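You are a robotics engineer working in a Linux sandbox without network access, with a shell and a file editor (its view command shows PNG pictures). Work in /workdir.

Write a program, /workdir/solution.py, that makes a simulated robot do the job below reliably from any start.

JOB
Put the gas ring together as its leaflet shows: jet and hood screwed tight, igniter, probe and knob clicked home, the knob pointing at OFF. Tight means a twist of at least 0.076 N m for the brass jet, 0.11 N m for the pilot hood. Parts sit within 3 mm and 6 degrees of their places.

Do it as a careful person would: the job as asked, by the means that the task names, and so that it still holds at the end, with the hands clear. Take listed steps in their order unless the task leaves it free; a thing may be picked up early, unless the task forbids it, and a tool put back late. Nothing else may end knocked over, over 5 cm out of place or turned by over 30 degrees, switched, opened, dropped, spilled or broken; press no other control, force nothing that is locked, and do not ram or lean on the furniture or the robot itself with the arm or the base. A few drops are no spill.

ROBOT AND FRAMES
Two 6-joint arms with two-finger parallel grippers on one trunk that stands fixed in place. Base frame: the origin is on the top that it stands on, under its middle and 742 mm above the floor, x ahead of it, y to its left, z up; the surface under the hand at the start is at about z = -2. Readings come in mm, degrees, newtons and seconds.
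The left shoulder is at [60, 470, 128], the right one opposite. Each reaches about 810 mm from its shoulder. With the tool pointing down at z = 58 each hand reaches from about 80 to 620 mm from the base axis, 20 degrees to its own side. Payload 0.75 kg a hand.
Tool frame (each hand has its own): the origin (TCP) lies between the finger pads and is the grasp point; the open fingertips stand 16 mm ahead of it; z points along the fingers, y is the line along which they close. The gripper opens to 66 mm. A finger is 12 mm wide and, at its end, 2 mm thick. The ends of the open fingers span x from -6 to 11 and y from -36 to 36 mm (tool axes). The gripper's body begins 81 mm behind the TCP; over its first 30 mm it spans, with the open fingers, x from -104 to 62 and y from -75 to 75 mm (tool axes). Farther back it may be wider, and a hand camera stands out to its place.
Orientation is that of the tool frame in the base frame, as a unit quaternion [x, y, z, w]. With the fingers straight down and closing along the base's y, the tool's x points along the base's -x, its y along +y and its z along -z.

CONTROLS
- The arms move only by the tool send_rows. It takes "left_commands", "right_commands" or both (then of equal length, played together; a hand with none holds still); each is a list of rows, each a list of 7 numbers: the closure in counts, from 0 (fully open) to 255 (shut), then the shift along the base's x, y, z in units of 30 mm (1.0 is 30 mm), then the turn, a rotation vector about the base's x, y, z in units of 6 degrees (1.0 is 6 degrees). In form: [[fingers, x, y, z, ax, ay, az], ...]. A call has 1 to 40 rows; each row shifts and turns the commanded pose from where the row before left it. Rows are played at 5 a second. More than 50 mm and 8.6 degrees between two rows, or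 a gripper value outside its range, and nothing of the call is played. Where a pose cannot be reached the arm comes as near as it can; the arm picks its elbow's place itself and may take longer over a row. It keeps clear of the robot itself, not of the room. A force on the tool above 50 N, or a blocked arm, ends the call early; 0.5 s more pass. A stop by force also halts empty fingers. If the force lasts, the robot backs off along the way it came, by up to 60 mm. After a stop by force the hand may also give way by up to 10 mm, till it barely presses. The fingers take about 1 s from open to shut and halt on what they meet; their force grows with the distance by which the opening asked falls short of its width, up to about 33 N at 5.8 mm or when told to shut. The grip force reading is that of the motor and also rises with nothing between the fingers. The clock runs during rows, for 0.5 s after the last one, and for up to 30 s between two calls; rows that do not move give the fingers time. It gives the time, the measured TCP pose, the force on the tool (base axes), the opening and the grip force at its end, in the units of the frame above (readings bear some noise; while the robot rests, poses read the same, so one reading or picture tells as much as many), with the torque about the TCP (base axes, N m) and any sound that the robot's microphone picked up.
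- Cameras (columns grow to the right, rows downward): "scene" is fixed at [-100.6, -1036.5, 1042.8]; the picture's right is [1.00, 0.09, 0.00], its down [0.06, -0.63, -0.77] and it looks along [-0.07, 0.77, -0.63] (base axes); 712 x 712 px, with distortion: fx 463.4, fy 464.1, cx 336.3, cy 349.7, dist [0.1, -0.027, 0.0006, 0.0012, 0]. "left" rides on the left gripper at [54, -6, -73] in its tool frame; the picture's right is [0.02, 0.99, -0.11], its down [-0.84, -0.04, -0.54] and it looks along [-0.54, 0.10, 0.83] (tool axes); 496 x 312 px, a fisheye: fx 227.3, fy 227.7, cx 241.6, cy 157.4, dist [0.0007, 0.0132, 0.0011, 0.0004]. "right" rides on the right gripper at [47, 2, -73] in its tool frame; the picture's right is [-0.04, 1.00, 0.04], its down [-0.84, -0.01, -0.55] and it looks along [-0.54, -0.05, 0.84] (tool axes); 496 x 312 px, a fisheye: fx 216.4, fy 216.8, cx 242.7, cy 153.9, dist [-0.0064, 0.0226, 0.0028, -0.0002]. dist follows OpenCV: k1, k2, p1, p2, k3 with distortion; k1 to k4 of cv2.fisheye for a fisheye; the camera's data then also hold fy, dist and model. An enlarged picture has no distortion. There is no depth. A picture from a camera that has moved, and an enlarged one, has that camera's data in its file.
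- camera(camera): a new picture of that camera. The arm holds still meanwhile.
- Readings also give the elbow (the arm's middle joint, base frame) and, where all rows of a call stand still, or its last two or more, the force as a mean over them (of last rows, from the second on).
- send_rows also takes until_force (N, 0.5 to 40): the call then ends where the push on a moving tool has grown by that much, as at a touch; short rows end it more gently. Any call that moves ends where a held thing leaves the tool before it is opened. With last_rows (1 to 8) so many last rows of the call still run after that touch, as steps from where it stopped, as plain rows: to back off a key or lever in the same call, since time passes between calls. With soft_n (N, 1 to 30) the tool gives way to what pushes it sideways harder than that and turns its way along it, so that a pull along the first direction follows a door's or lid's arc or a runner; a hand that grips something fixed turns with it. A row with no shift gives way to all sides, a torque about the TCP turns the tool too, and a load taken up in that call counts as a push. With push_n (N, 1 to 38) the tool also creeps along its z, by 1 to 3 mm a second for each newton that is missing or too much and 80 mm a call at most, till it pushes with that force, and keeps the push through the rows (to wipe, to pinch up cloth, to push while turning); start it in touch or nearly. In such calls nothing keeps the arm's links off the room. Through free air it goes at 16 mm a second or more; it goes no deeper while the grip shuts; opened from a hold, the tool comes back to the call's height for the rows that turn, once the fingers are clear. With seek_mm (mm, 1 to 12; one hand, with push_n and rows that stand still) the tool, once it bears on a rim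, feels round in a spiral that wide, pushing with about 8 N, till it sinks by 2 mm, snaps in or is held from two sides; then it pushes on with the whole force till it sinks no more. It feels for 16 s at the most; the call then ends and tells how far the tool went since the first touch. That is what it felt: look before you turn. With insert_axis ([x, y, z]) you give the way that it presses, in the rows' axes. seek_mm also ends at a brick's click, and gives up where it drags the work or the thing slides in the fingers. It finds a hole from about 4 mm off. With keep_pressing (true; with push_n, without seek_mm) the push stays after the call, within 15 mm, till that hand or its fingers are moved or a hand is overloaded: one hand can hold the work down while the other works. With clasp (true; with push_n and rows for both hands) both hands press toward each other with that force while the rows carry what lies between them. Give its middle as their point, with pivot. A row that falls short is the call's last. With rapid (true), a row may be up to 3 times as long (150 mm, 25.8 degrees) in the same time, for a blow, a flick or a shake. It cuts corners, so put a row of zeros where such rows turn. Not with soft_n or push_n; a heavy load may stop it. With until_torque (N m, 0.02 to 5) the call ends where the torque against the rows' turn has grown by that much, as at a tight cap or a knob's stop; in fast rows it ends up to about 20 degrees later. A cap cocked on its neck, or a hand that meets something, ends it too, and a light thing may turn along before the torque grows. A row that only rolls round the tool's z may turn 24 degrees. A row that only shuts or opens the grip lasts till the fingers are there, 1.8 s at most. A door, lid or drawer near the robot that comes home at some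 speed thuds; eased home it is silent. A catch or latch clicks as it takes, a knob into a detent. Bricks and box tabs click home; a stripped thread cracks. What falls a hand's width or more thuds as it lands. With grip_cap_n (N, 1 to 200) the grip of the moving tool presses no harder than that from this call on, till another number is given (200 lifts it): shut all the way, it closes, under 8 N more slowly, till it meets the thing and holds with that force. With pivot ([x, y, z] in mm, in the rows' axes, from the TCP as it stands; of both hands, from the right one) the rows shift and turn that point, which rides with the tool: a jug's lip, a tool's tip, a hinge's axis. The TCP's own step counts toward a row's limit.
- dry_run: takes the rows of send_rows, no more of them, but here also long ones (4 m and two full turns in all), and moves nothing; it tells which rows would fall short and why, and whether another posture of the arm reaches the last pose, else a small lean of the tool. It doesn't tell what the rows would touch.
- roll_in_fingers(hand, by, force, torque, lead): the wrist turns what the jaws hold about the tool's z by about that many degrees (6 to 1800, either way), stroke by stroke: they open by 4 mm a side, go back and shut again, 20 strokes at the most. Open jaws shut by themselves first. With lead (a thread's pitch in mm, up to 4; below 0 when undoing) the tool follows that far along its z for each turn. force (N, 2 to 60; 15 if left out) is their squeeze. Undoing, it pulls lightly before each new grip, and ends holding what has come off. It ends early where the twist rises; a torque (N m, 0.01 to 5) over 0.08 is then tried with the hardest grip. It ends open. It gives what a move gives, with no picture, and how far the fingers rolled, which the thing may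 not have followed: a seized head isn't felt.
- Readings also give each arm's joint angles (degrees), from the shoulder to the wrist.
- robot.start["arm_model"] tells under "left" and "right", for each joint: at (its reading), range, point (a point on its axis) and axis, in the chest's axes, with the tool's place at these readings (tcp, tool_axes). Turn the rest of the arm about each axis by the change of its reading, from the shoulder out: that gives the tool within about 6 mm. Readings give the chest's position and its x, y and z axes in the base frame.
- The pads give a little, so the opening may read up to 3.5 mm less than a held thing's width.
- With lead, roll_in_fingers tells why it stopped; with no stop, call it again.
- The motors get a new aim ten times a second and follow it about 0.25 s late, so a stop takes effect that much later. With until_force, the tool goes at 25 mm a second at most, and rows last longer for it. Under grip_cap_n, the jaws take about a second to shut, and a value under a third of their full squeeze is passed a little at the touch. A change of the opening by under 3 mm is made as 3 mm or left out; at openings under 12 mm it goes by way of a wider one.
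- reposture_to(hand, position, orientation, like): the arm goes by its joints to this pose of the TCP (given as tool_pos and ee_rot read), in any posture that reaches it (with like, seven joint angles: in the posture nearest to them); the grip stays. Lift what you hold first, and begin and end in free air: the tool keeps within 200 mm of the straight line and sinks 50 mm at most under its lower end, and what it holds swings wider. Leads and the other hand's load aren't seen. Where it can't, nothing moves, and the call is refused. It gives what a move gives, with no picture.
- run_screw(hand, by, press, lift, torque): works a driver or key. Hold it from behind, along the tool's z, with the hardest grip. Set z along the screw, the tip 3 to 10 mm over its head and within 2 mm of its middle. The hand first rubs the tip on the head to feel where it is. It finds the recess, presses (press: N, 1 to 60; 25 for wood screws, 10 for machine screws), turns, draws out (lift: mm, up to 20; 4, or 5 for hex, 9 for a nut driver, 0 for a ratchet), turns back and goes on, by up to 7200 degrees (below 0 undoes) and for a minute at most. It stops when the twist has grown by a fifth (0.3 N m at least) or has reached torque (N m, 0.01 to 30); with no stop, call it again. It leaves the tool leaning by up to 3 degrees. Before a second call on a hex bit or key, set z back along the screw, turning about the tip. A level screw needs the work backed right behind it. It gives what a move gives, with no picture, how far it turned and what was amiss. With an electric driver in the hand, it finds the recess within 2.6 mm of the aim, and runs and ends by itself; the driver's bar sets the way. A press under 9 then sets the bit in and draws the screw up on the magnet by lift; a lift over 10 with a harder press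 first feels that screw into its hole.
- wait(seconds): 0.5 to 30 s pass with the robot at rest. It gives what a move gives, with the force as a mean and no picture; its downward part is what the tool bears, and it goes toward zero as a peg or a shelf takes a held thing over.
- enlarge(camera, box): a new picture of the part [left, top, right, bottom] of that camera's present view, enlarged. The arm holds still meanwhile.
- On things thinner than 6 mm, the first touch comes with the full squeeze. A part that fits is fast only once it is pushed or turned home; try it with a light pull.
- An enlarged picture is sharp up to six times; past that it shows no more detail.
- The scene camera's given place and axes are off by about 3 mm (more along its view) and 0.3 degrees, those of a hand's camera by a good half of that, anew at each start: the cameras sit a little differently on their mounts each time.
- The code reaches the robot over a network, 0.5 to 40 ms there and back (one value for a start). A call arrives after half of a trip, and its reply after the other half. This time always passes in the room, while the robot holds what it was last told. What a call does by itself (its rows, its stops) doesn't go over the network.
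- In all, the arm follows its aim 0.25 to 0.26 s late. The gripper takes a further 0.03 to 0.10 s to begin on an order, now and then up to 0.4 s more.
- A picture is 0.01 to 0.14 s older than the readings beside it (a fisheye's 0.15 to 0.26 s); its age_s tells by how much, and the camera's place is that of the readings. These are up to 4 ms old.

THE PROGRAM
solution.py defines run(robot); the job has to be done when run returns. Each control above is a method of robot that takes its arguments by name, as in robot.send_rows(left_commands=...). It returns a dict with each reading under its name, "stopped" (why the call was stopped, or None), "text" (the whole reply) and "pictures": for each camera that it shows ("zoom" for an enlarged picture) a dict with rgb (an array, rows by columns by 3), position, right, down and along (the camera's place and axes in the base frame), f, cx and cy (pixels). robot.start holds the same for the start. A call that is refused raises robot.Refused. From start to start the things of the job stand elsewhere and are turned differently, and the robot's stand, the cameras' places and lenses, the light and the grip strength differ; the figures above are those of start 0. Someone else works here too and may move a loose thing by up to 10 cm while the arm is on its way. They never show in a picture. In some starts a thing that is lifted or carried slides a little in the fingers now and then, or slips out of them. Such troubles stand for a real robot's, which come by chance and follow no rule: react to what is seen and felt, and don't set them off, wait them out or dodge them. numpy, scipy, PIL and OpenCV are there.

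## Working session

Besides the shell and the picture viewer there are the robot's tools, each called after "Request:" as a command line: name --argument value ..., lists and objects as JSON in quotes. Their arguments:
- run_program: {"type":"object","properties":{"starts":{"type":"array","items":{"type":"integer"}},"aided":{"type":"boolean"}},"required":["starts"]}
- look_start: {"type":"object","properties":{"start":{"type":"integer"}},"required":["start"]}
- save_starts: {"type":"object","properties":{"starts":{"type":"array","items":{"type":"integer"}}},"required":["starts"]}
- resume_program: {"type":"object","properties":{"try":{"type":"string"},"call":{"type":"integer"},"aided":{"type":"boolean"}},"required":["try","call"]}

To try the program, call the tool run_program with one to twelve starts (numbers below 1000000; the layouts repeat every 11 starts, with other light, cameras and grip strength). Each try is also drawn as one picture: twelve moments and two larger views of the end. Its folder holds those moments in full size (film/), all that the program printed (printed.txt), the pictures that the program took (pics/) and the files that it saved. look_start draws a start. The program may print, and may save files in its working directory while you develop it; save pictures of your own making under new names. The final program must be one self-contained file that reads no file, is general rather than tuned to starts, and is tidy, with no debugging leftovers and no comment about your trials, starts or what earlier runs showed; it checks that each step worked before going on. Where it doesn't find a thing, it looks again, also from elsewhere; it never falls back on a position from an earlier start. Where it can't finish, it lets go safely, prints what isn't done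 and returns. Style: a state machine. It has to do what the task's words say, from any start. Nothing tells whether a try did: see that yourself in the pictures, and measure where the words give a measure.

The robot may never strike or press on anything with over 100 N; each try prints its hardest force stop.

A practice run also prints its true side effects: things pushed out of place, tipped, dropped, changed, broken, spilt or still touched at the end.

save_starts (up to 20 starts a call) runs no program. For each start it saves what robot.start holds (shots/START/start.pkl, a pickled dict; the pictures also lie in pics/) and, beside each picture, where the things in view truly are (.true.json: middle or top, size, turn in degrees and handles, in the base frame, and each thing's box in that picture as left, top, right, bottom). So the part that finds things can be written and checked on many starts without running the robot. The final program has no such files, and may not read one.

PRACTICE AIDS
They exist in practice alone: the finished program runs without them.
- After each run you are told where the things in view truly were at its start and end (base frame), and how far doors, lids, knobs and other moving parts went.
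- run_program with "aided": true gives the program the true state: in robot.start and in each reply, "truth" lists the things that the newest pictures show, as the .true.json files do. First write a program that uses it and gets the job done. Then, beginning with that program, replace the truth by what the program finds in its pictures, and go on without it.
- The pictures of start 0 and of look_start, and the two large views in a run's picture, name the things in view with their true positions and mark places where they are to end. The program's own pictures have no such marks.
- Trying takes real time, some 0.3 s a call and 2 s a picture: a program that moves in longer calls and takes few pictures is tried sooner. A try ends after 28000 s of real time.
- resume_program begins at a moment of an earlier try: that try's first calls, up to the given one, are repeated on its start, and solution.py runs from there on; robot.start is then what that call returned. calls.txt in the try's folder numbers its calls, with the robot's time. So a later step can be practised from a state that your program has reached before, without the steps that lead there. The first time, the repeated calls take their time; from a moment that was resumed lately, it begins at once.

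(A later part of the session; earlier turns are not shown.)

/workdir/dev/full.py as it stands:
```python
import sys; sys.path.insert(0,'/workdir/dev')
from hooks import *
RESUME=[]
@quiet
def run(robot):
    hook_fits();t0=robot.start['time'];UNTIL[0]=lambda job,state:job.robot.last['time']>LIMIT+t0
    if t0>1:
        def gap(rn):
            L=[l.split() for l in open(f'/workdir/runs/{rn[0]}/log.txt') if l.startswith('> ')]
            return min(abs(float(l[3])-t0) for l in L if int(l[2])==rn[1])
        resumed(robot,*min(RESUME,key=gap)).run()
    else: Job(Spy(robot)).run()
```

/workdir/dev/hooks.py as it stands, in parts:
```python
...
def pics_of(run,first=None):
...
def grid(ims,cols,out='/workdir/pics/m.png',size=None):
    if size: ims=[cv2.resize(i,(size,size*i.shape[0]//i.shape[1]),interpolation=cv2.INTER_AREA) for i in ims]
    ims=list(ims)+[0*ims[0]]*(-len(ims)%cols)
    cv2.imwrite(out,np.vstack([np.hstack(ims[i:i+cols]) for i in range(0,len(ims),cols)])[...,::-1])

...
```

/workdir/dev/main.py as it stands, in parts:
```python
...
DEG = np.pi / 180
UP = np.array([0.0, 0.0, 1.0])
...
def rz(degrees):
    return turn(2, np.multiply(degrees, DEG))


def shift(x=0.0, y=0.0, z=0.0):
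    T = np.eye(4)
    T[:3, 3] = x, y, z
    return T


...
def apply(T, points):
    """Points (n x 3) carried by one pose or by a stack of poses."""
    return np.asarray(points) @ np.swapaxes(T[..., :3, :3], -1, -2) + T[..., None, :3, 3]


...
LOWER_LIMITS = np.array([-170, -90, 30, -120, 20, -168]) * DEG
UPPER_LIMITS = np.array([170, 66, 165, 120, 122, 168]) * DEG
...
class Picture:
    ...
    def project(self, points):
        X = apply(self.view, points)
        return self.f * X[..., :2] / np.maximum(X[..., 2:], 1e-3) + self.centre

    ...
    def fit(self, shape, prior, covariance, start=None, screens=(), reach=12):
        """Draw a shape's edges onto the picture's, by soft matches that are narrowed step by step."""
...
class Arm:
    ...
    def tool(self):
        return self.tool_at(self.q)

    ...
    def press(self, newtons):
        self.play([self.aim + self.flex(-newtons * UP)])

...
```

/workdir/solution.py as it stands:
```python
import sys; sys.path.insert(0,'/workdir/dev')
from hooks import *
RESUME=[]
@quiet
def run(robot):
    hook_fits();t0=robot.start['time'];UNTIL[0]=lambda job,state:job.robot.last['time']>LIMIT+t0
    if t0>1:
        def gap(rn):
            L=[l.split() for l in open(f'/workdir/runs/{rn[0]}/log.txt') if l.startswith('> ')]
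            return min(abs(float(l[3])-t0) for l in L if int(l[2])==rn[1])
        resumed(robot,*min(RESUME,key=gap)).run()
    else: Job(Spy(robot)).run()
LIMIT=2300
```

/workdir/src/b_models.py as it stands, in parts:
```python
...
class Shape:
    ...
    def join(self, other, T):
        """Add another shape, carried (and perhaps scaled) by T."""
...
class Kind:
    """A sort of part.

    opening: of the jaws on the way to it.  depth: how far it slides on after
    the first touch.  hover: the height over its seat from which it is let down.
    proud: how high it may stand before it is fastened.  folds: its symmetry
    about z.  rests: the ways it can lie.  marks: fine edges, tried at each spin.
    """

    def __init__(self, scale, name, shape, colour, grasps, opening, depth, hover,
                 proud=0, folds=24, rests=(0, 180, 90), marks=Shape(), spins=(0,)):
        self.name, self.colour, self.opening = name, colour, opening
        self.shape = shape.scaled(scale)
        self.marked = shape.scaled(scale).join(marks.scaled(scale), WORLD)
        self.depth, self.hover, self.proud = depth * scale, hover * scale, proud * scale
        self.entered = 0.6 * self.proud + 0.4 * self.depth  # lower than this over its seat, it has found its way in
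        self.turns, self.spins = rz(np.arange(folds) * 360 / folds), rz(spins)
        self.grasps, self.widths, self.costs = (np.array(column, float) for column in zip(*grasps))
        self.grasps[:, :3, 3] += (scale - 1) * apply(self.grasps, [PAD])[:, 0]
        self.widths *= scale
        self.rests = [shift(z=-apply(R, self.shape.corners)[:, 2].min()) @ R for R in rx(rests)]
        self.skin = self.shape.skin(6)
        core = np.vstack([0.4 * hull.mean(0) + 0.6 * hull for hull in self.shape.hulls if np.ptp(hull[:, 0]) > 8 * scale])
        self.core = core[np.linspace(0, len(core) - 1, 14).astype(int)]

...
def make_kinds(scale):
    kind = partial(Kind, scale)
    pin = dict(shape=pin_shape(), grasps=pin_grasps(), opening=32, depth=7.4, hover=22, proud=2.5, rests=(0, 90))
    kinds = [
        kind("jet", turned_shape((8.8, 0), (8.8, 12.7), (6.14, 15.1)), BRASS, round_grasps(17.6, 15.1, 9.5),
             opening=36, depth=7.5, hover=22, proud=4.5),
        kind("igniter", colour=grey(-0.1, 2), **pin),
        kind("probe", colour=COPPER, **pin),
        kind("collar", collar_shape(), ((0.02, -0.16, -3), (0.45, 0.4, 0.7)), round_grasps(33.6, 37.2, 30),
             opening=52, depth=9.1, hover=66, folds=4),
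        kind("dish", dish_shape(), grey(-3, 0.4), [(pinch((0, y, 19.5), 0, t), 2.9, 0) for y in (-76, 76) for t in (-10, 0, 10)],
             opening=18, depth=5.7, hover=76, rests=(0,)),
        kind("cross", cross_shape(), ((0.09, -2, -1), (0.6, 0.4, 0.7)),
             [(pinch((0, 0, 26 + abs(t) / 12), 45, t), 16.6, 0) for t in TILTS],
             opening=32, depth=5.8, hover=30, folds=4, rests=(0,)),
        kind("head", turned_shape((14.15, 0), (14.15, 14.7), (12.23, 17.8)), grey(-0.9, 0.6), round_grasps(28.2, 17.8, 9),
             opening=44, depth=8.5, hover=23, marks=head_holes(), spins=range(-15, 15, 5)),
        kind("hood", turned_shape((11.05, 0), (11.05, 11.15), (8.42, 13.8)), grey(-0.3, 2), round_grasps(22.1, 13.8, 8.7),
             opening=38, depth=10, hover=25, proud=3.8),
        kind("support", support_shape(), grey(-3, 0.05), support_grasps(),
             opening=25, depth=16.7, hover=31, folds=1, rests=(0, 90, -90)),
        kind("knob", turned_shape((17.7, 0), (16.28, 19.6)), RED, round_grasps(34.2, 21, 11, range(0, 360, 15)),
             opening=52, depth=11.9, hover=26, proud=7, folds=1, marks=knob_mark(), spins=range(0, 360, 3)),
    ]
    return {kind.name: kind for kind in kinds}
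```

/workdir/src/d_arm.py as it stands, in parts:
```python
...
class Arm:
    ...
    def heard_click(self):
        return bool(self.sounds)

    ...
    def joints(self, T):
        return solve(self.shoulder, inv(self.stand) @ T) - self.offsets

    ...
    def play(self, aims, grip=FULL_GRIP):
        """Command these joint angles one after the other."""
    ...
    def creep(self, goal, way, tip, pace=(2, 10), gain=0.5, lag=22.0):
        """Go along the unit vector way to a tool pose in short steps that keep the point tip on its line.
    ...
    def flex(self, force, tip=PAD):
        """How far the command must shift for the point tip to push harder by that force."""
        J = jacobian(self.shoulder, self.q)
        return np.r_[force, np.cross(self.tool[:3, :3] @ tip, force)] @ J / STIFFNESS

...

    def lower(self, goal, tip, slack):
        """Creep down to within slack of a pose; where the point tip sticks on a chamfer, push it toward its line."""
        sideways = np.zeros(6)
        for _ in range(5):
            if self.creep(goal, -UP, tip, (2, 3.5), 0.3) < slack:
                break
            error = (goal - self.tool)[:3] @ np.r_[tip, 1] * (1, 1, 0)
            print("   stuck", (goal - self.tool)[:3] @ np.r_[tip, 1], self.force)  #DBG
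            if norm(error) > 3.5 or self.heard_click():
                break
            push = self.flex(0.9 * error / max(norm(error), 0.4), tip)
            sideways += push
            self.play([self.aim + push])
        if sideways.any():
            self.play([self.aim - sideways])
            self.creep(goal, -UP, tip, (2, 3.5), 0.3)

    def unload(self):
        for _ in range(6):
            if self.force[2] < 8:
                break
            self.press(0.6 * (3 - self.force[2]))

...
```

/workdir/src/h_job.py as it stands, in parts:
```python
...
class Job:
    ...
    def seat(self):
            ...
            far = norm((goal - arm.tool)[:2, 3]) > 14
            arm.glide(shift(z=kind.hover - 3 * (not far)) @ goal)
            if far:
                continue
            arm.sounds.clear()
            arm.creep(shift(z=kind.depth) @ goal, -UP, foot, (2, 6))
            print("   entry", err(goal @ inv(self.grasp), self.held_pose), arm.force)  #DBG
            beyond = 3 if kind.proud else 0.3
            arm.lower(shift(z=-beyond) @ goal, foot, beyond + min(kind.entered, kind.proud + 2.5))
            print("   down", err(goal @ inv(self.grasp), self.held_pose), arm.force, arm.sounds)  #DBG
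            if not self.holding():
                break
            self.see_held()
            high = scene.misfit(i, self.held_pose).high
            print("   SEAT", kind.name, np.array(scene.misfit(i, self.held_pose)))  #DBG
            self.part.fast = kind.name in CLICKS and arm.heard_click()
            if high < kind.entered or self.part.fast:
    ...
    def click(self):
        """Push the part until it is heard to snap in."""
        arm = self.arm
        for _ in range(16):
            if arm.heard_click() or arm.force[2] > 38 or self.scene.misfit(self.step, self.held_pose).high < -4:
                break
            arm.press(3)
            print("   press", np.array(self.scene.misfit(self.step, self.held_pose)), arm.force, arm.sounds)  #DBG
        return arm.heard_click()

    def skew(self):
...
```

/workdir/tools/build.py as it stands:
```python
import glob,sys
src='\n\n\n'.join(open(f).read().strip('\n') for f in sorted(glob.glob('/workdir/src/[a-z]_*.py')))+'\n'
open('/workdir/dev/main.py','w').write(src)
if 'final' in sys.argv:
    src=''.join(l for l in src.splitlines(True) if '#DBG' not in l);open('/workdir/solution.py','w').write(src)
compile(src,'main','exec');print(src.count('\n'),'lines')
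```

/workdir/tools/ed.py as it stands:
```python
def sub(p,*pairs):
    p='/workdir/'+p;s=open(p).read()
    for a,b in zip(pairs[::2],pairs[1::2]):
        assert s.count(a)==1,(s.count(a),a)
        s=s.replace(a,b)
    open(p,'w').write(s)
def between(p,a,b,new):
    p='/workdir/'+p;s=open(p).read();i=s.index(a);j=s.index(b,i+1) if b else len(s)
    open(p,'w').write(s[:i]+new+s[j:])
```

```bash
cd /workdir && cat tools/ed.py && python3 - <<'E'
import sys; sys.path.insert(0,'tools')
from ed import *
between('src/d_arm.py','    def lower(self','    def unload(self','''    def wiggle(self, degrees, tip):
        """Twist to and fro about the upright through the point tip, which takes the friction out of a close fit."""
        axis = shift(*apply(self.tool, [tip])[0])
        path = self.joints(axis @ rz(degrees * np.array([1, 2, 1, 0, -1, -2, -1, 0]) / 2) @ inv(axis) @ self.tool)
        self.play(np.clip(path, LOWER_LIMITS - 5 * DEG, UPPER_LIMITS + 5 * DEG) + self.aim - self.q)

    def lower(self, goal, tip, slack, degrees):
        """Creep down to within slack of a pose; where the point tip sticks, push it toward its line and wiggle it."""
        sideways = np.zeros(6)
        for _ in range(5):
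            if self.creep(goal, -UP, tip, (2, 3.5), 0.3) < slack:
                break
            error = (goal - self.tool)[:3] @ np.r_[tip, 1] * (1, 1, 0)
            print("   stuck", (goal - self.tool)[:3] @ np.r_[tip, 1], self.force)  #DBG
            if norm(error) > 3.5 or self.heard_click():
                break
            push = self.flex(0.9 * error / max(norm(error), 0.8), tip)
            sideways += push
            self.play([self.aim + push])
            self.wiggle(degrees, tip)
        if sideways.any():
            self.play([self.aim - sideways])
            self.creep(goal, -UP, tip, (2, 3.5), 0.3)

''')
sub('src/h_job.py','arm.lower(shift(z=-beyond) @ goal, foot, beyond + min(kind.entered, kind.proud + 2.5))','arm.lower(shift(z=-beyond) @ goal, foot, beyond + min(kind.entered, kind.proud + 2.5), kind.wiggle)')
sub('src/b_models.py','proud=0, folds=24,','proud=0, wiggle=3, folds=24,','self.name, self.colour, self.opening = name, colour, opening','self.name, self.colour, self.opening, self.wiggle = name, colour, opening, wiggle',
'hover=22, proud=2.5, rests','hover=22, proud=2.5, wiggle=15, rests',
'''    proud: how high it may stand before it is fastened.  folds: its symmetry
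    about z.  rests: the ways it can lie.  marks: fine edges, tried at each spin.''','''    proud: how high it may stand before it is fastened.  wiggle: the degrees by
    which it is twisted where it sticks.  folds: its symmetry about z.  rests: the
    ways it can lie.  marks: fine edges, tried at each spin.''')
E
python3 tools/build.py; (cat dev/full.py; echo "LIMIT=75"; echo "RESUME=[('026_start3',521),('026_start13',443)]") > solution.py; grep -n -B12 -A14 "held thing left" runs/026_start1/log.txt | cut -c1-220 | head -60
```

```text
def sub(p,*pairs):
    p='/workdir/'+p;s=open(p).read()
    for a,b in zip(pairs[::2],pairs[1::2]):
        assert s.count(a)==1,(s.count(a),a)
        s=s.replace(a,b)
    open(p,'w').write(s)
def between(p,a,b,new):
    p='/workdir/'+p;s=open(p).read();i=s.index(a);j=s.index(b,i+1) if b else len(s)
    open(p,'w').write(s[:i]+new+s[j:])
1950 lines
227-#51   part 0.8 0.5 [ 0.27 -0.38  0.24  0.02  0.01 -0.06]
228-   CHECK collar [ 0.46  0.24  0.02 -0.06] []
229-> plan 672 718.7 1059
230-PLAN dish 4 cost 0.0 L to 4 True lean 0 [232.77 558.84  -6.97] [ 85.61 227.1   26.68]
231-> approach 672 718.7 1059
232-#52   part 0.79 0.64 [ 0.09  0.47  0.64  0.27  0.22 -0.  ]
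233-#53   part 0.8 0.5 [ 0.12 -0.24  0.19  0.04  0.04  0.  ]
234-> take 679 727.1 1065
235-   at part -0.3 [-0.08  0.6   0.31  0.19  0.1   0.1 ] [0.7 0.6 4.5]
236-#54   held 0.78 2.0 [ 2.45 -0.84  0.3   0.63  0.02 -0.  ]
237-#55   held 0.78 2.0 [ 0.01 -0.03 -0.03  0.01 -0.   -0.  ]
238-> carry 694 738.2 1075
239:      [695 send_rows] ['stopped in row 5 (left hand): the held thing left the tool; the commanded pose is now the measured one']
240:carry: the left arm was stopped: stopped in row 5 (left hand): the held thing left the tool; the commanded pose is now the measured one
241-> recover 695 740.1 1077
242-#56   held 0.26 0.0 [ 5.09  0.88 -1.77  2.14 19.04  0.21]
243-> search 698 742.9 1079
244-      [708 send_rows] ["left hand out of reach, approached as far as the arm can: row 26 (row 26: the arm would meet the robot's body; short by 1.0 mm and 4.0 degrees)"]
245-   review knob 0.79 [0.77]
246-   review head 0.65 [0.68]
247-   review head 0.65 [0.61]
248-   review hood 0.72 [0.69]
249-   found dish 0.57 [239.51 548.17  -5.8   -0.11] OK
250-> plan 723 780.4 1109
251-PLAN dish 4 cost 0.0 L to 4 True lean 0 [239.51 548.17  -5.8 ] [ 85.61 227.1   26.68]
252-> approach 723 780.4 1109
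253-#57   part 0.79 0.5 [-0.15  1.37  0.09  0.01  0.2   0.  ]
254-#58   part 0.8 0.57 [-0.   -0.02 -0.14 -0.    0.01  0.  ]
--
371-   base 0.61 [ 0.02 -0.25  0.    0.02 -0.01  0.53]
372-#100   part 0.68 0.93 [ 0.73 -0.02 -0.53  0.21 -0.47  0.  ]
373-   CHECK head [ 0.73 -0.53  0.51  0.  ] [-0.5 -0.2]
374-> plan 982 1012.7 1342
375-PLAN head 6 cost 0.5 L to 6 True lean 1 [365.1  304.99  -7.4 ] [124.99 230.1   83.16]
376-> approach 982 1012.7 1342
377-#101   part 0.63 0.86 [ 0.94  0.02  0.3   0.37  0.18 -0.  ]
378-#102   part 0.6 0.93 [-0.24  0.3   0.04  0.3   0.18 -0.  ]
379-> take 989 1022.2 1348
380-   at part -0.1 [ 0.63  0.19  0.1  -0.06 -0.09  0.07] [ 0.9 -0.8  3.5]
381-#103   held 0.64 28.2 [-0.09  0.23 -0.58  0.11  0.34  0.  ]
382-> carry 1004 1033.7 1358
383:      [1005 send_rows] ['stopped in row 5 (left hand): the held thing left the tool; the commanded pose is now the measured one']
384:carry: the left arm was stopped: stopped in row 5 (left hand): the held thing left the tool; the commanded pose is now the measured one
385-> recover 1005 1035.6 1359
386-> search 1006 1037.0 1360
387-   review knob 0.79 [0.77 0.8  0.72]
388-   review hood 0.72 [0.71]
389-   found head 0.56 [317.62 339.45  -5.19  -0.01] OK
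390-> plan 1030 1071.5 1389
391-PLAN head 6 cost 0.4 L to 6 True lean 1 [317.62 339.45  -5.19] [124.99 230.1   83.16]
392-> approach 1030 1071.5 1389
393-#104   part 0.33 0.57 [-1.94 -0.28  2.44  0.17  0.09 -0.  ]
394-> search 1035 1086.3 1397
395-   review knob 0.79 [0.53]
396-   review hood 0.72 [0.65 0.7 ]
397-   found head 0.55 [317.09 339.72  -6.75  -0.04] OK
398-> plan 1057 1106.2 1417
```

Request:
resume_program --try "026_start3" --call 521

```text
start 3: the program ran to its end; ended at 640 s after 93 calls; force stops 0; side effects: ring collar is still touched; picture: runs/028_start3/film.png
truly, at the start (base frame, mm): gas ring body middle [217.0, 177.0, 23.0], turned 84.0 degrees; air collar middle [483.0, 529.0, 14.0], turned 162.0 degrees; burner dish middle [254.0, 463.0, 6.0], turned 70.0 degrees; burner cross middle [447.0, 420.0, 17.0], turned -104.0 degrees; burner head middle [416.0, 243.0, 4.0], turned 58.0 degrees; burner head middle [112.0, -73.0, 4.0], turned 59.0 degrees; burner head middle [473.0, 53.0, 4.0], turned 10.0 degrees; burner head middle [428.0, 325.0, 4.0], turned -95.0 degrees; pan support middle [291.0, -116.0, 47.0], turned 21.0 degrees; pan support middle [338.0, -86.0, 47.0], turned -80.0 degrees; pan support middle [385.0, -77.0, 47.0], turned -80.0 degrees; pan support middle [433.0, -69.0, 47.0], turned -80.0 degrees; brass jet middle [179.0, -31.0, 2.0], turned 47.0 degrees; pilot hood middle [375.0, 167.0, 2.0], turned 68.0 degrees; spark igniter middle [331.0, -157.0, 30.0], turned 19.0 degrees; flame probe middle [413.0, -143.0, 30.0], turned -142.0 degrees
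truly, at the end (base frame, mm): gas ring body middle [216.0, 179.0, 23.0], turned 84.0 degrees; air collar middle [482.0, 528.0, 29.0], turned 162.0 degrees; burner dish middle [254.0, 463.0, 6.0], turned 70.0 degrees; burner cross middle [447.0, 420.0, 17.0], turned -104.0 degrees; burner head middle [416.0, 243.0, 4.0], turned 58.0 degrees; burner head middle [112.0, -73.0, 4.0], turned 59.0 degrees; burner head middle [473.0, 53.0, 4.0], turned 10.0 degrees; burner head middle [428.0, 325.0, 4.0], turned -95.0 degrees; pan support middle [291.0, -116.0, 47.0], turned 21.0 degrees; pan support middle [338.0, -86.0, 47.0], turned -80.0 degrees; pan support middle [385.0, -77.0, 47.0], turned -80.0 degrees; pan support middle [433.0, -69.0, 47.0], turned -80.0 degrees; brass jet middle [220.0, 145.0, 50.0], turned -140.0 degrees; pilot hood middle [375.0, 167.0, 2.0], turned 68.0 degrees; spark igniter middle [241.0, 120.0, 63.0], turned 12.0 degrees; flame probe middle [246.0, 168.0, 64.0], turned -91.0 degrees

-
```

Request:
resume_program --try "026_start13" --call 443

```text
start 13: the program ran to its end; ended at 564 s after 85 calls; force stops 0; side effects: ring collar is still touched; picture: runs/029_start13/film.png
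truly, at the start (base frame, mm): gas ring body middle [246.0, 96.0, 18.0], turned 87.0 degrees; air collar middle [240.0, 343.0, 9.0], turned 47.0 degrees; burner dish middle [302.0, 493.0, 2.0], turned 61.0 degrees; burner cross middle [506.0, 434.0, 12.0], turned 135.0 degrees; burner head middle [407.0, 153.0, -1.0], turned -64.0 degrees; burner head middle [432.0, 267.0, -1.0], turned 100.0 degrees; burner head middle [490.0, 278.0, -1.0], turned -155.0 degrees; burner head middle [494.0, 178.0, -1.0], turned -50.0 degrees; pan support middle [331.0, -142.0, 42.0], turned -90.0 degrees; pan support middle [378.0, -142.0, 42.0], turned -90.0 degrees; pan support middle [425.0, -141.0, 42.0], turned -90.0 degrees; pan support middle [472.0, -141.0, 42.0], turned -90.0 degrees; brass jet middle [204.0, -133.0, -2.0], turned 15.0 degrees; pilot hood middle [86.0, 33.0, -3.0], turned -137.0 degrees; spark igniter middle [364.0, -224.0, 27.0], turned -90.0 degrees; flame probe middle [443.0, -198.0, 25.0], turned 78.0 degrees
truly, at the end (base frame, mm): gas ring body middle [246.0, 96.0, 18.0], turned 87.0 degrees; air collar middle [252.0, 62.0, 47.0], turned -3.0 degrees; burner dish middle [302.0, 493.0, 2.0], turned 61.0 degrees; burner cross middle [506.0, 434.0, 12.0], turned 135.0 degrees; burner head middle [407.0, 153.0, -1.0], turned -64.0 degrees; burner head middle [432.0, 267.0, -1.0], turned 100.0 degrees; burner head middle [490.0, 278.0, -1.0], turned -155.0 degrees; burner head middle [494.0, 178.0, -1.0], turned -50.0 degrees; pan support middle [329.0, -144.0, 42.0], turned -90.0 degrees; pan support middle [376.0, -144.0, 42.0], turned -90.0 degrees; pan support middle [423.0, -144.0, 42.0], turned -90.0 degrees; pan support middle [470.0,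 -144.0, 42.0], turned -90.0 degrees; brass jet middle [252.0, 62.0, 45.0], turned 6.0 degrees; pilot hood middle [86.0, 33.0, -3.0], turned -137.0 degrees; spark igniter middle [272.0, 39.0, 57.0], turned -34.0 degrees; flame probe middle [275.0, 83.0, 57.0], turned 44.0 degrees

-
```

```bash
cd /workdir && for r in 028_start3 029_start13; do echo == $r; grep -E "PLAN|entry|down|stuck|press|SEAT|CHECK|\[[0-9]+ " runs/$r/log.txt | cut -c1-130; done; grep -h -B3 -E "held thing left" runs/0[12]*/log.txt | grep -E "held thing|> " | cut -c1-100 | grep -v "^carry"; grep -c "> take " runs/02[0-6]*/log.txt | grep -v ":0"
```

```text
== 028_start3
   entry [ 0.46 -0.22  8.05 -0.09  0.22  0.06] [ 1.2 -1.1  5.3]
   stuck [-0.39  0.43 -9.28] [ 0.7  1.1 18.5]
   stuck [ 0.37  0.23 -7.81] [ 0.   1.9 12.2]
   down [-0.48  0.12  4.43 -0.63  0.02 -0.17] [-0.7  3.7  9.7] set()
   SEAT probe [0.23 4.91 1.38 0.  ]
   entry [-0.12 -1.05  7.9  -0.54 -0.04 -0.05] [ 1.7 -1.7  6.1]
   stuck [-0.65  0.78 -9.98] [-0.3 -0.3 12.2]
   stuck [ 0.63  0.14 -8.99] [-0.3  1.3 13.3]
   down [-0.27  0.22  4.09 -0.37  0.04  0.04] [-1.8  4.5 15.3] set()
   SEAT probe [0.37 4.3  0.19 0.  ]
   press [0.37 4.2  0.18 0.  ] [-0.4  1.4 15.1] set()
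   press [0.47 4.17 0.11 0.  ] [-0.2 -0.3 22.3] set()
   press [0.39 3.85 0.03 0.  ] [ 0.9 -2.  25.6] set()
   press [0.59 3.67 0.12 0.  ] [-1.7  1.3 23.5] set()
   press [0.62 3.06 0.02 0.  ] [-1.4  0.  23. ] set()
   press [0.9  2.36 0.39 0.  ] [ 0.6 -2.6 26.6] set()
   press [1.16 1.58 0.43 0.  ] [ 1.8 -3.4 26.1] set()
   press [ 2.75 -0.94  0.74  0.  ] [ 2.9 -5.  26.9] set()
   press [ 3.09 -2.54  0.72  0.  ] [ 5.6 -9.2 26.4] set()
      [579 send_rows] ['heard: snap']
   press [ 3.15 -4.56  0.94  0.  ] [  4.8 -10.2  26.5] {'snap'}
   CHECK probe [0.04 1.31 8.05 0.  ] []
PLAN collar 3 cost 2.6 L to 3 True lean 9 [475.71 532.5   -4.91] [215.84 147.99  33.4 ]
== 029_start13
   entry [-0.47  0.08  7.43 -0.23  0.17  0.09] [ -4.8 -11.1  -0.2]
   stuck [-0.38 -1.43 -8.77] [ 2.8 10.6 15.8]
   stuck [-0.48 -0.84 -8.32] [ 1.1  7.8 15.3]
   down [-0.26  0.36  3.74  0.    0.12  0.22] [ 2.3  6.3 12.4] set()
   SEAT probe [0.3  3.65 0.33 0.  ]
   press [0.33 3.67 0.08 0.  ] [-2.2 -3.5  9.2] set()
   press [0.33 3.67 0.07 0.  ] [-1.  -6.8 11.9] set()
   press [0.26 3.67 0.09 0.  ] [ 2.7 11.4 23.2] set()
   press [0.35 3.7  0.18 0.  ] [-2.3 -4.6 18.2] set()
   press [0.35 3.6  0.18 0.  ] [-2.1 -5.7 19.1] set()
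   press [0.36 3.5  0.18 0.  ] [ 3.2  9.5 24.8] set()
   press [0.54 2.8  0.18 0.  ] [ 4.2 10.7 30.3] set()
      [471 send_rows] ['heard: snap']
   press [ 0.28 -0.12  0.28  0.  ] [ 0.3  3.  28. ] {'snap'}
   CHECK probe [0.45 0.22 0.29 0.  ] []
PLAN collar 3 cost 3.0 L to 3 True lean 1 [238.8  344.73 -10.55] [251.79  64.    26.77]
   entry [ 0.5   0.11  8.62 -0.06  0.28  0.2 ] [-1.   1.9  2. ]
   down [ 0.18 -0.23  0.63  0.31 -0.05  0.09] [ 1.2 -2.2 10.7] set()
   SEAT collar [0.32 0.64 0.29 0.11]
> recover 536 578.0 695
      [541 send_rows] ['stopped in row 14 (left hand): the held thing left the tool; the commanded p
recover: the left arm was stopped: stopped in row 14 (left hand): the held thing left the tool; the 
> carry 694 738.2 1075
      [695 send_rows] ['stopped in row 5 (left hand): the held thing left the tool; the commanded po
> carry 1004 1033.7 1358
      [1005 send_rows] ['stopped in row 5 (left hand): the held thing left the tool; the commanded p
runs/020_start0/log.txt:10
runs/024_start1/log.txt:4
runs/025_start1/log.txt:24
runs/025_start13/log.txt:26
runs/025_start18/log.txt:7
runs/025_start3/log.txt:18
runs/026_start1/log.txt:17
runs/026_start13/log.txt:12
runs/026_start18/log.txt:9
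runs/026_start3/log.txt:12
runs/026_start4/log.txt:28
```

```bash
cd /workdir/dev && cat > t1.py <<'E'
from hooks import *
ims=[]
for run in ('026_start3','026_start13','026_start4'):
    got=set()
    for n,state,job,p in pics_of(run,0):
        if n>600: break
        if state=='seat' and job.part.kind.name in('igniter','probe'):
            key=job.part.kind.name
            if key in got: continue
            got.add(key)
            T=p.tool@inv(job.grasp)
            u=p.project(apply(T,[(0,0,5)]))[0].astype(int)
            s=int(14*p.f/norm(apply(p.view@T,[(0,0,5)])))
            im=cv2.getRectSubPix(p.rgb,(2*s,2*s),(float(u[0]),float(u[1])))
            im=(255*(cv2.resize(im,(400,400),interpolation=cv2.INTER_CUBIC)/255)**.7).astype(np.uint8)
            cv2.putText(im,run[4:]+' '+key,(4,20),0,.7,(255,255,0),2);ims.append(im)
grid(ims,3)
E
python3 t1.py; ls ../runs/026_start4/pics | tail -5;  ls ../runs/026_start4/film | tail -5
```

```text
978_zoom.png
979_zoom.json
979_zoom.png
992_zoom.json
992_zoom.png
07_868s.png
08_1014s.png
09_1247s.png
10_1457s.png
11_1712s.png
```

View /workdir/pics/m.png

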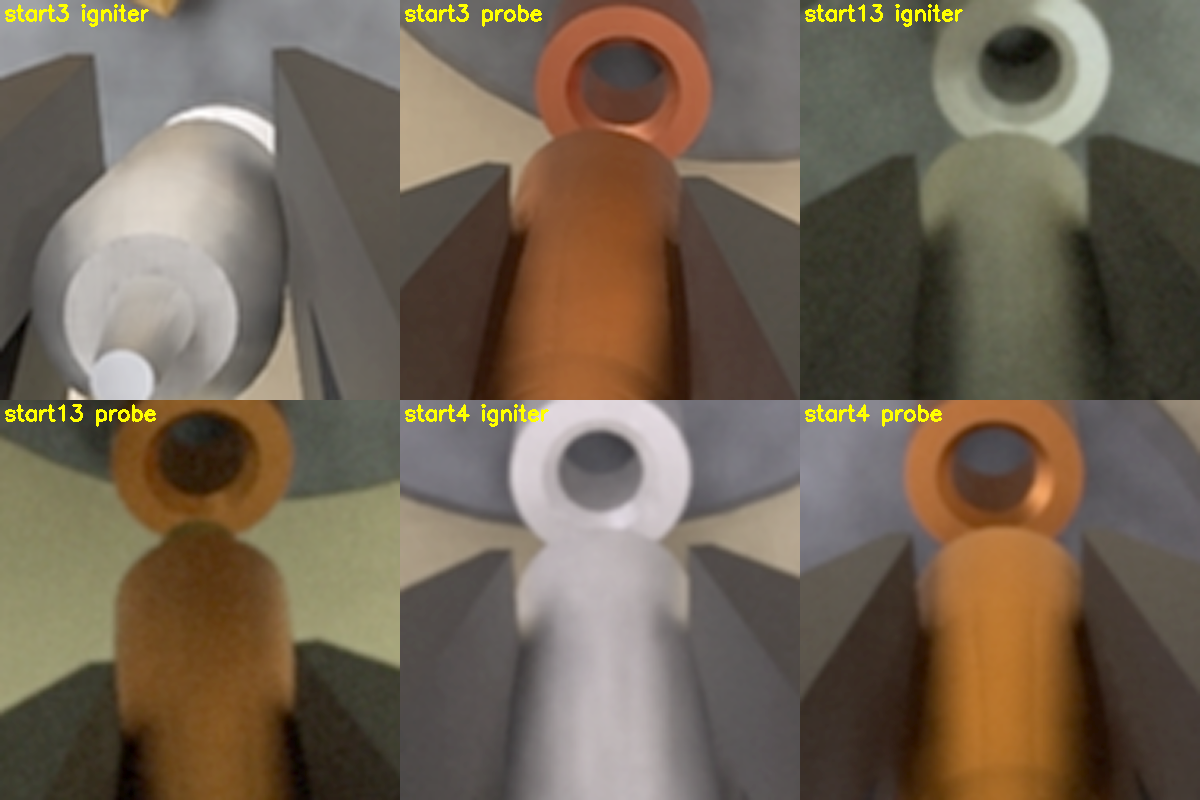

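```bash
cd /workdir && python3 - <<'E'
import sys; sys.path.insert(0,'tools')
from ed import *
sub('src/h_job.py','''            arm.press(3)
            print("   press"''','''            arm.press(3)
            if not arm.heard_click():
                arm.wiggle(self.part.kind.wiggle, inv(self.grasp)[:3, 3])
            print("   press"''')
E
python3 tools/build.py; (cat dev/full.py; echo "LIMIT=70"; echo "RESUME=[('026_start3',521),('026_start13',443)]") > solution.py; grep -h -A12 "PLAN igniter" runs/02[56]*/log.txt | grep held | head -8
```

```text
1952 lines
#26   held 0.68 10.8 [ 0.23  0.   -0.27 -1.92  0.1  -0.71]
#27   held 0.67 10.8 [-0.11 -0.01  0.16  0.42  0.18  0.15]
#22   held 0.61 10.4 [-0.13  0.42 -0.48  1.73  0.15  0.  ]
#23   held 0.64 10.4 [-0.56 -0.05  0.93 -0.34  0.43  0.01]
#26   held 0.63 10.4 [-0.31  0.13  0.47  0.07  0.38 -0.  ]
#27   held 0.63 10.4 [-0.06 -0.1   0.18  0.16  0.06 -0.  ]
#30   held 0.58 10.4 [ 0.01  0.21  0.25  0.45  0.29 -0.  ]
#31   held 0.61 10.4 [-0.41  0.04  0.7   0.02  0.48  0.  ]
```

Request:
resume_program --try "026_start3" --call 521

```text
start 3: the program ran to its end; ended at 639 s after 80 calls; force stops 0; side effects: none; picture: runs/030_start3/film.png
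truly, at the start (base frame, mm): gas ring body middle [217.0, 177.0, 23.0], turned 84.0 degrees; air collar middle [483.0, 529.0, 14.0], turned 162.0 degrees; burner dish middle [254.0, 463.0, 6.0], turned 70.0 degrees; burner cross middle [447.0, 420.0, 17.0], turned -104.0 degrees; burner head middle [416.0, 243.0, 4.0], turned 58.0 degrees; burner head middle [112.0, -73.0, 4.0], turned 59.0 degrees; burner head middle [473.0, 53.0, 4.0], turned 10.0 degrees; burner head middle [428.0, 325.0, 4.0], turned -95.0 degrees; pan support middle [291.0, -116.0, 47.0], turned 21.0 degrees; pan support middle [338.0, -86.0, 47.0], turned -80.0 degrees; pan support middle [385.0, -77.0, 47.0], turned -80.0 degrees; pan support middle [433.0, -69.0, 47.0], turned -80.0 degrees; brass jet middle [179.0, -31.0, 2.0], turned 47.0 degrees; pilot hood middle [375.0, 167.0, 2.0], turned 68.0 degrees; spark igniter middle [331.0, -157.0, 30.0], turned 19.0 degrees; flame probe middle [413.0, -143.0, 30.0], turned -142.0 degrees
truly, at the end (base frame, mm): gas ring body middle [216.0, 179.0, 23.0], turned 84.0 degrees; air collar middle [483.0, 529.0, 14.0], turned 162.0 degrees; burner dish middle [254.0, 463.0, 6.0], turned 70.0 degrees; burner cross middle [447.0, 420.0, 17.0], turned -104.0 degrees; burner head middle [416.0, 243.0, 4.0], turned 58.0 degrees; burner head middle [112.0, -73.0, 4.0], turned 59.0 degrees; burner head middle [473.0, 53.0, 4.0], turned 10.0 degrees; burner head middle [428.0, 325.0, 4.0], turned -95.0 degrees; pan support middle [291.0, -116.0, 47.0], turned 21.0 degrees; pan support middle [338.0, -86.0, 47.0], turned -80.0 degrees; pan support middle [385.0, -77.0, 47.0], turned -80.0 degrees; pan support middle [433.0, -69.0, 47.0], turned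 -80.0 degrees; brass jet middle [220.0, 145.0, 50.0], turned -140.0 degrees; pilot hood middle [375.0, 167.0, 2.0], turned 68.0 degrees; spark igniter middle [241.0, 120.0, 63.0], turned 12.0 degrees; flame probe middle [245.0, 165.0, 63.0], turned -91.0 degrees

-
```

Request:
resume_program --try "026_start13" --call 443

```text
start 13: the program ran to its end; ended at 591 s after 117 calls; force stops 0; side effects: ring collar is still touched; picture: runs/031_start13/film.png
truly, at the start (base frame, mm): gas ring body middle [246.0, 96.0, 18.0], turned 87.0 degrees; air collar middle [240.0, 343.0, 9.0], turned 47.0 degrees; burner dish middle [302.0, 493.0, 2.0], turned 61.0 degrees; burner cross middle [506.0, 434.0, 12.0], turned 135.0 degrees; burner head middle [407.0, 153.0, -1.0], turned -64.0 degrees; burner head middle [432.0, 267.0, -1.0], turned 100.0 degrees; burner head middle [490.0, 278.0, -1.0], turned -155.0 degrees; burner head middle [494.0, 178.0, -1.0], turned -50.0 degrees; pan support middle [331.0, -142.0, 42.0], turned -90.0 degrees; pan support middle [378.0, -142.0, 42.0], turned -90.0 degrees; pan support middle [425.0, -141.0, 42.0], turned -90.0 degrees; pan support middle [472.0, -141.0, 42.0], turned -90.0 degrees; brass jet middle [204.0, -133.0, -2.0], turned 15.0 degrees; pilot hood middle [86.0, 33.0, -3.0], turned -137.0 degrees; spark igniter middle [364.0, -224.0, 27.0], turned -90.0 degrees; flame probe middle [443.0, -198.0, 25.0], turned 78.0 degrees
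truly, at the end (base frame, mm): gas ring body middle [246.0, 96.0, 18.0], turned 87.0 degrees; air collar middle [252.0, 62.0, 47.0], turned -3.0 degrees; burner dish middle [302.0, 493.0, 2.0], turned 61.0 degrees; burner cross middle [506.0, 434.0, 12.0], turned 135.0 degrees; burner head middle [407.0, 153.0, -1.0], turned -64.0 degrees; burner head middle [432.0, 267.0, -1.0], turned 100.0 degrees; burner head middle [490.0, 278.0, -1.0], turned -155.0 degrees; burner head middle [494.0, 178.0, -1.0], turned -50.0 degrees; pan support middle [329.0, -144.0, 42.0], turned -90.0 degrees; pan support middle [376.0, -144.0, 42.0], turned -90.0 degrees; pan support middle [423.0, -144.0, 42.0], turned -90.0 degrees; brass jet middle [252.0, 62.0, 45.0], turned 6.0 degrees; pilot hood middle [86.0, 33.0, -3.0], turned -137.0 degrees; spark igniter middle [273.0, 39.0, 57.0], turned -33.0 degrees; flame probe middle [275.0, 83.0, 57.0], turned 43.0 degrees; gas knob middle [466.0, 136.0, 1.0], turned 80.0 degrees

-
```

```bash
cd /workdir && for r in 030_start3 031_start13; do echo == $r; grep -E "PLAN|entry|down|stuck|press|SEAT|CHECK|\[[0-9]+ " runs/$r/log.txt | cut -c1-130; done
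```

```text
== 030_start3
   entry [-0.05 -0.47  7.83 -0.06  0.2   0.01] [ 0.9 -0.1  6.4]
   stuck [-0.51  0.67 -9.7 ] [ 1.5 -0.2 12.2]
   stuck [ 0.21  0.27 -9.04] [ 0.9 -0.3 11.9]
   stuck [ 0.35 -0.33 -8.65] [-1.4  0.8 10.1]
   stuck [ 0.16 -0.03 -8.17] [-1.   0.6 11.9]
   down [ 0.07 -0.1   4.37 -0.37  0.14  0.1 ] [-0.5  3.6 11.8] set()
   SEAT probe [0.03 4.62 0.2  0.  ]
   entry [ 0.68 -0.28  7.93 -0.18 -0.15  0.23] [0.1 0.8 5.1]
   stuck [ -0.98   0.37 -10.02] [ 0.3  1.2 13.4]
   stuck [ 0.62  1.07 -9.13] [ 1.3 -1.  14.3]
   stuck [ 0.22  0.9  -8.79] [-1.   1.1 16.2]
   down [-0.6   0.06  4.35 -0.39  0.16 -0.36] [-4.4  6.7 11.6] set()
   SEAT probe [0.24 4.46 1.49 0.  ]
   press [0.24 4.06 1.49 0.  ] [-3.7  5.1 13.5] set()
   press [0.56 2.15 1.46 0.  ] [-0.4 -2.1 14.6] set()
      [583 send_rows] ['heard: snap']
   press [0.84 0.03 1.7  0.  ] [-0.6 -1.7 13.9] {'snap'}
   CHECK probe [0.24 0.1  0.07 0.  ] []
PLAN collar 3 cost 2.6 L to 3 True lean 9 [475.71 532.5   -4.91] [216.08 148.14  33.33]
== 031_start13
   entry [ 0.16  0.15  7.44 -0.1   0.18  0.17] [1.7 4.5 5.4]
   stuck [-0.79 -1.24 -8.96] [ 1.9  6.2 16.1]
   down [-0.51  0.73  4.35  0.58  0.09 -0.16] [ 1.6  7.2 15. ] set()
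   SEAT probe [0.69 4.08 0.27 0.  ]
   press [0.43 3.02 0.69 0.  ] [ 3. 10. 18.] set()
      [467 send_rows] ['heard: snap']
   press [ 0.44 -0.46  0.59  0.  ] [ 3.2 11.9 19. ] {'snap'}
   CHECK probe [ 0.47 -0.51  0.55  0.  ] []
PLAN collar 3 cost 3.0 L to 3 True lean 1 [238.8  344.73 -10.55] [251.73  63.88  27.04]
   entry [ 1.29  0.04  9.79 -0.08 -0.36  0.44] [ 1.  -4.7 13.4]
   stuck [ -1.29   0.03 -10.09] [ 1.  -4.7 13.4]
   stuck [ 0.34  2.03 -9.69] [ 1.1 -1.5 17.4]
      [526 send_rows] ['heard: pop']
   stuck [ 0.14  2.18 -9.59] [ 1.1 -3.  17.5]
      [527 send_rows] ['heard: snap']
   stuck [ 0.08  1.79 -9.48] [-1.7 -1.3 13.3]
   down [ 0.02 -1.8   9.28 -0.77 -0.4  -0.58] [-2.7  3.3 11.2] {'snap'}
   SEAT collar [ 1.91  9.27  1.07 -0.54]
   entry [-0.86  0.12  9.49  0.19  0.07 -0.15] [-1.5  4.6  0.4]
   down [ 0.41 -0.32  0.59 -0.02 -0.29 -0.02] [ 2.7 -3.9 12.2] set()
   SEAT collar [ 0.49  0.59  0.28 -0.01]
```

```bash
cd /workdir && python3 - <<'E'
import glob,re
for f in sorted(glob.glob('runs/02[4-6]_*/log.txt')):
    name=None;buf=[]
    for l in open(f):
        if l.startswith('PLAN'): name=l.split()[1]
        if l.startswith('   entry'): buf=[l]
        elif l.startswith('   stuck') or l.startswith('   down') or 'heard' in l: buf.append(l)
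        if l.startswith('   SEAT') and name not in('probe',):
            h=float(re.findall(r'-?[\d.]+',l)[1])
            if any('stuck' in b for b in buf) or h>{'jet':5.5,'hood':6,'knob':7}.get(name,3): print(f[5:-8],name);print(''.join(b[:110] if len(b)<110 else b[:110]+'\n' for b in buf)+l,end='')
E
grep -h -o "heard: [a-z ,]*" runs/0[23]*/log.txt | sort | uniq -c
```

```text
024_start1 igniter
   entry [-0.46 -0.71  7.83 -0.1  -0.13  0.22] [ 1.1 -0.9  5.1]
   down [ 0.04 -1.51  6.73 -0.11 -0.21 -0.1 ] [ 0.9  4.5 14.5] set()
   SEAT igniter [1.71 7.3  0.75 0.  ]
025_start1 support
   entry [ 0.1   0.17 17.85  0.15  0.06  0.  ] [0.9 0.6 2.2]
   down [0.24 0.27 4.81 0.1  0.11 0.29] [1.2 0.1 9.9] set()
   SEAT support [0.36 4.24 0.24 0.06]
025_start1 support
   entry [ 0.83 -0.12 17.55 -0.45 -0.08 -0.  ] [-1.6 -1.8  2.8]
   down [-0.27  2.02 17.01 -0.02  0.09  0.03] [ 0.6 -2.1 17. ] set()
   SEAT support [ 2.94 17.08  0.4  -0.11]
025_start1 support
   entry [-0.09  0.62 17.67  0.27  0.16 -0.23] [0.5 0.  4. ]
   down [-0.22  1.96 17.03  0.59  0.28 -0.1 ] [-1.3 -1.9 21. ] set()
   SEAT support [ 5.74 18.53  2.65  0.05]
025_start1 support
   entry [-0.73  1.01 18.09 -0.03  0.1   0.03] [ 0.7 -1.2 11.8]
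   down [-0.73  1.01 18.09 -0.03  0.1   0.03] [ 0.7 -1.2 11.8] set()
   SEAT support [ 1.28 18.    0.12  0.08]
025_start1 support
   entry [-0.77  0.67 18.26  0.22  0.18  0.02] [ 0.4 -0.3 12.2]
   down [-0.77  0.67 18.26  0.22  0.18  0.02] [ 0.4 -0.3 12.2] set()
   SEAT support [ 1.37 18.23  0.45 -0.05]
025_start1 support
   entry [-0.3   0.24 17.27  0.15  0.02 -0.  ] [-1.1  0.8  3.4]
   down [-1.13  1.09 16.6   0.37  0.11  0.01] [ 0.5 -1.6 14.6] set()
   SEAT support [ 2.34 16.54  0.72  0.17]
025_start1 support
   entry [-0.11  0.43 17.29  0.18  0.05 -0.19] [-1.2 -0.4  3.9]
   down [-1.34  1.94 16.91  0.47  0.28 -0.18] [-0.7 -0.3 18.4] set()
   SEAT support [ 3.32 16.13  0.74  0.15]
025_start1 support
   entry [-0.7   0.24 17.34  0.15 -0.05  0.03] [1.1 0.2 2.8]
   down [-1.1   1.67 16.56  0.42  0.17 -0.1 ] [ 1.1 -1.3 14.9] set()
   SEAT support [ 1.06 16.53  0.57 -0.03]
025_start1 support
   entry [ 1.18  0.24 17.71 -0.08 -0.28  0.16] [ 0.9 -1.   2.4]
   down [ 0.29  1.06 16.11  0.1  -0.09  0.08] [-0.6  0.2 16.3] set()
   SEAT support [ 3.09 16.13  0.83  0.27]
025_start1 support
   entry [-0.06  0.6  17.71  0.36  0.02  0.12] [-0.6  0.5  3. ]
   down [-0.99  1.11 15.23  0.47  0.09 -0.2 ] [-1.3 -0.6 10.7] set()
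   SEAT support [ 1.68 15.27  0.61 -0.34]
025_start1 support
   entry [ 0.48 -0.53 17.28 -0.01 -0.   -0.1 ] [ 0.3 -0.4  2.8]
   down [-0.52  2.4  16.74  0.53  0.19 -0.02] [-0.2  1.  15.8] set()
   SEAT support [12.08 17.75  8.25  0.07]
025_start1 support
   entry [ 0.02 -0.18 17.88 -0.16 -0.12  0.16] [-0.9  0.2  2.8]
   down [-1.86  0.41 16.46  0.08  0.22  0.08] [ 0.9 -2.5 16.2] set()
   SEAT support [ 1.5  16.36  0.97  0.27]
025_start1 support
   entry [ 0.61 -0.14 16.96  0.11  0.11 -0.02] [0.5 0.3 3.7]
   down [-0.74  1.86 16.72  0.55  0.27 -0.02] [ 1.4  2.2 17.6] set()
   SEAT support [ 4.2  17.45  1.54  0.17]
025_start1 support
   entry [-0.72  1.03 17.67  0.32  0.11 -0.05] [-0.3  0.6  3.3]
   down [-1.83  2.56 17.22  0.76  0.28 -0.05] [-1.6  1.4 15.1] set()
   SEAT support [ 2.57 16.44  1.15  0.08]
025_start1 support
   entry [ 0.59 -0.24 17.62 -0.34 -0.26  0.24] [-0.6 -2.5  2.1]
   down [-0.84  1.15 16.35  0.16  0.06 -0.01] [-1.7 -1.2 15.6] set()
   SEAT support [ 2.83 16.29  0.68  0.11]
025_start13 collar
   entry [ 0.01  0.89  9.59  0.11 -0.04  0.15] [ 0.3 -1.   4.1]
   down [ 0.34  0.15  9.88 -0.11 -0.17  0.49] [ 0.5 -0.2 10.7] set()
   SEAT collar [0.54 9.88 0.3  0.49]
025_start13 support
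   entry [-0.5   0.14 19.32 -0.09  0.19 -0.15] [ 1.3 -3.4 14.1]
   down [-0.5   0.14 19.32 -0.09  0.19 -0.15] [ 1.3 -3.4 14.1] set()
   SEAT support [ 1.84 18.8   1.25  0.2 ]
025_start13 support
   entry [-1.13  0.41 26.68  0.35  1.09  0.04] [ 2.1 -5.6 10.5]
   down [-1.13  0.41 26.68  0.35  1.09  0.04] [ 2.1 -5.6 10.5] set()
   SEAT support [ 4.27 30.58  4.7  -0.76]
025_start13 support
   entry [ 0.16  0.54 16.5   0.18  0.28 -0.04] [-2.2  2.9  3.9]
   down [ 0.17  0.54 14.11  0.18  0.28 -0.04] [-2.3  2.1 12.7] set()
   SEAT support [ 2.31 13.55  0.97 -0.27]
025_start13 support
   entry [-1.24  1.78 31.07  0.34  1.38  0.33] [ 0.6 -3.1 13.7]
   down [-1.24  1.78 31.07  0.34  1.38  0.33] [ 0.6 -3.1 13.7] set()
   SEAT support [ 1.13 27.72  3.5  -0.03]
025_start13 support
   entry [-3.34  1.17 26.84  0.1   0.77  0.09] [-0.1  0.2 16.6]
   down [-3.34  1.17 26.84  0.1   0.77  0.09] [-0.1  0.2 16.6] set()
   SEAT support [ 9.36 32.29 12.64  0.54]
025_start13 support
   entry [ 3.13  3.29 29.49  0.7  -0.05  0.28] [-4.6  2.2 13.1]
   down [ 3.13  3.29 29.49  0.7  -0.05  0.28] [-4.6  2.2 13.1] set()
   SEAT support [ 1.45 25.86  1.07  0.81]
025_start13 support
   entry [-2.3  -0.63 15.5  -0.01  0.65  0.12] [  9.7 -14.3   5. ]
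   down [-2.2   0.87  8.46  0.35  0.95  0.1 ] [ 8.3 -7.6 16.9] set()
   SEAT support [ 4.61 15.39 12.   -0.29]
025_start13 support
   entry [ 0.3   0.74 17.36  0.21  0.06 -0.05] [0.5 1.5 1.5]
   down [-3.98  0.9   4.74  0.3   1.01  0.1 ] [ 0.3 -0.9 10.4] set()
   SEAT support [ 5.61  3.95  2.22 -0.03]
025_start13 support
   entry [-0.55  0.33 17.29  0.15  0.6  -0.11] [ 6.8 -6.6  7.5]
   down [-1.07  0.62 14.89  0.08  0.44 -0.2 ] [  8.8 -10.2  11.4] set()
   SEAT support [ 2.1  13.08  1.51 -0.12]
025_start13 support
   entry [-1.06 -1.53 16.9  -0.13  0.06  0.06] [0.4 0.3 2.7]
   down [-6.35  0.93  9.14  0.07  1.43 -0.15] [ 1.  -3.9 16.3] set()
   SEAT support [ 2.73 13.12  8.96  0.87]
025_start13 support
   entry [-0.74 -0.05 19.85  0.01  0.61 -0.33] [-0.4  0.4 10.1]
   down [-0.74 -0.05 19.85  0.01  0.61 -0.33] [-0.4  0.4 10.1] set()
   SEAT support [ 2.94 18.89  1.32 -0.63]
025_start13 support
   entry [ 0.96 -0.08 17.06  0.06 -0.24  0.12] [ 0.1 -0.5  4.1]
   down [0.3  1.18 6.14 0.15 0.06 0.02] [-2.3  2.7  9.7] set()
   SEAT support [ 4.2   6.13  2.28 -0.48]
025_start13 support
   entry [-1.58  0.91 19.35 -0.03  0.56  0.13] [-0.3 -0.5 13.3]
   down [-1.58  0.91 19.35 -0.03  0.56  0.13] [-0.3 -0.5 13.3] set()
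   SEAT support [ 5.68 18.03  1.43  0.04]
025_start13 support
   entry [ 0.61 -0.28 13.7  -0.11  0.27 -0.24] [ 3.4 10.8 10.2]
   down [ 0.61 -0.28 13.7  -0.11  0.27 -0.24] [ 3.4 10.8 10.2] set()
   SEAT support [ 3.83 14.29  1.43 -0.22]
025_start13 support
   entry [-0.03 -0.12 15.84  0.02  0.32  0.11] [0.1 3.7 3. ]
   down [ 2.69  0.26 14.42 -0.01 -0.42  0.29] [ 3.7 13.5 11.5] set()
   SEAT support [ 3.7  14.58  1.03  0.32]
025_start13 support
   entry [-0.65 -0.02 14.42 -0.12  0.53  0.01] [ 7.1 21.6  2. ]
   down [ 2.68  0.69 14.71  0.61 -1.43  0.12] [ 3.6 13.5  7.1] set()
   SEAT support [ 3.18 15.32  5.24  0.7 ]
025_start13 support
   entry [-0.72  1.25 16.77 -0.2   0.2   0.15] [ 5.1 17.2 -0.5]
   down [ 2.05  2.12 14.93  0.86 -1.72  0.07] [0.5 1.1 5. ] set()
   SEAT support [ 3.16 13.96  0.81  0.09]
026_start1 collar
   entry [ 1.38 -0.09 10.42  0.26 -0.28  0.21] [ 0.3 -1.2 10.1]
   stuck [ -0.08   1.38 -10.72] [ 0.3 -1.2 10.1]
   stuck [ -0.18   1.56 -10.08] [ 1.   0.7 19.1]
   stuck [-0.21  1.37 -9.86] [ 0.1  3.1 18.9]
   stuck [-0.31  1.28 -9.86] [ 0.8  2.1 20.2]
   stuck [-0.29  1.26 -9.89] [ 0.6  1.3 23.1]
   down [ 1.21  0.02  9.56  0.24 -0.6   0.39] [ 1.3  7.9 20.5] set()
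   SEAT collar [1.84 9.82 1.85 0.27]
026_start18 jet
   entry [-0.61  0.76  7.73  0.03 -0.03  0.02] [-0.6 -0.5  3. ]
   stuck [-0.06  1.22 -9.42] [ 0.6 -0.2  9.5]
   down [-0.86 -0.14  5.12 -0.13  0.13 -0.05] [-2.9  1.7 14. ] set()
   SEAT jet [0.25 5.05 3.09 0.  ]
026_start18 igniter
   entry [ 1.22  0.17  8.02  0.08 -0.05 -0.29] [ 1.8 -1.1  4.6]
   stuck [-0.73  0.72 -9.21] [ 1.1  0.4 22.1]
   stuck [-0.68  0.79 -9.21] [ 0.2 -0.7 23.6]
   down [ 0.3   0.2   1.51  0.08 -0.3   0.13] [ 0.7  0.4 11.9] set()
   SEAT igniter [0.56 1.52 0.52 0.  ]
026_start18 collar
   entry [ 0.35  0.74  9.65  0.17 -0.07 -0.38] [-0.3 -0.4  5. ]
   stuck [-0.25 -0.06 -9.13] [ 1.2 -1.5 13.8]
   stuck [-0.45  0.12 -8.93] [ 1.7  0.2 11.8]
   stuck [-1.04  0.31 -8.53] [ 4.1 -0.6 14.9]
   stuck [-1.03  0.49 -8.52] [ 5.8 -2.3 12.6]
   stuck [-1.03  0.49 -8.52] [ 5.1  1.1 10.1]
   down [-0.37 -1.16  8.22 -0.19  0.49 -0.26] [ 1.5 -1.1 14.9] set()
   SEAT collar [ 0.3   6.69  3.17 -0.66]
026_start4 support
   entry [ 0.53 -0.33 16.51 -0.14 -0.06  0.23] [ 9.7 19.1  1.7]
   down [-0.26  0.82  1.16  0.82  0.33  0.07] [ 4.9 12.4  9.6] set()
   SEAT support [ 4.9   4.38  5.27 -0.99]
      3 heard: pop
     23 heard: snap
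```

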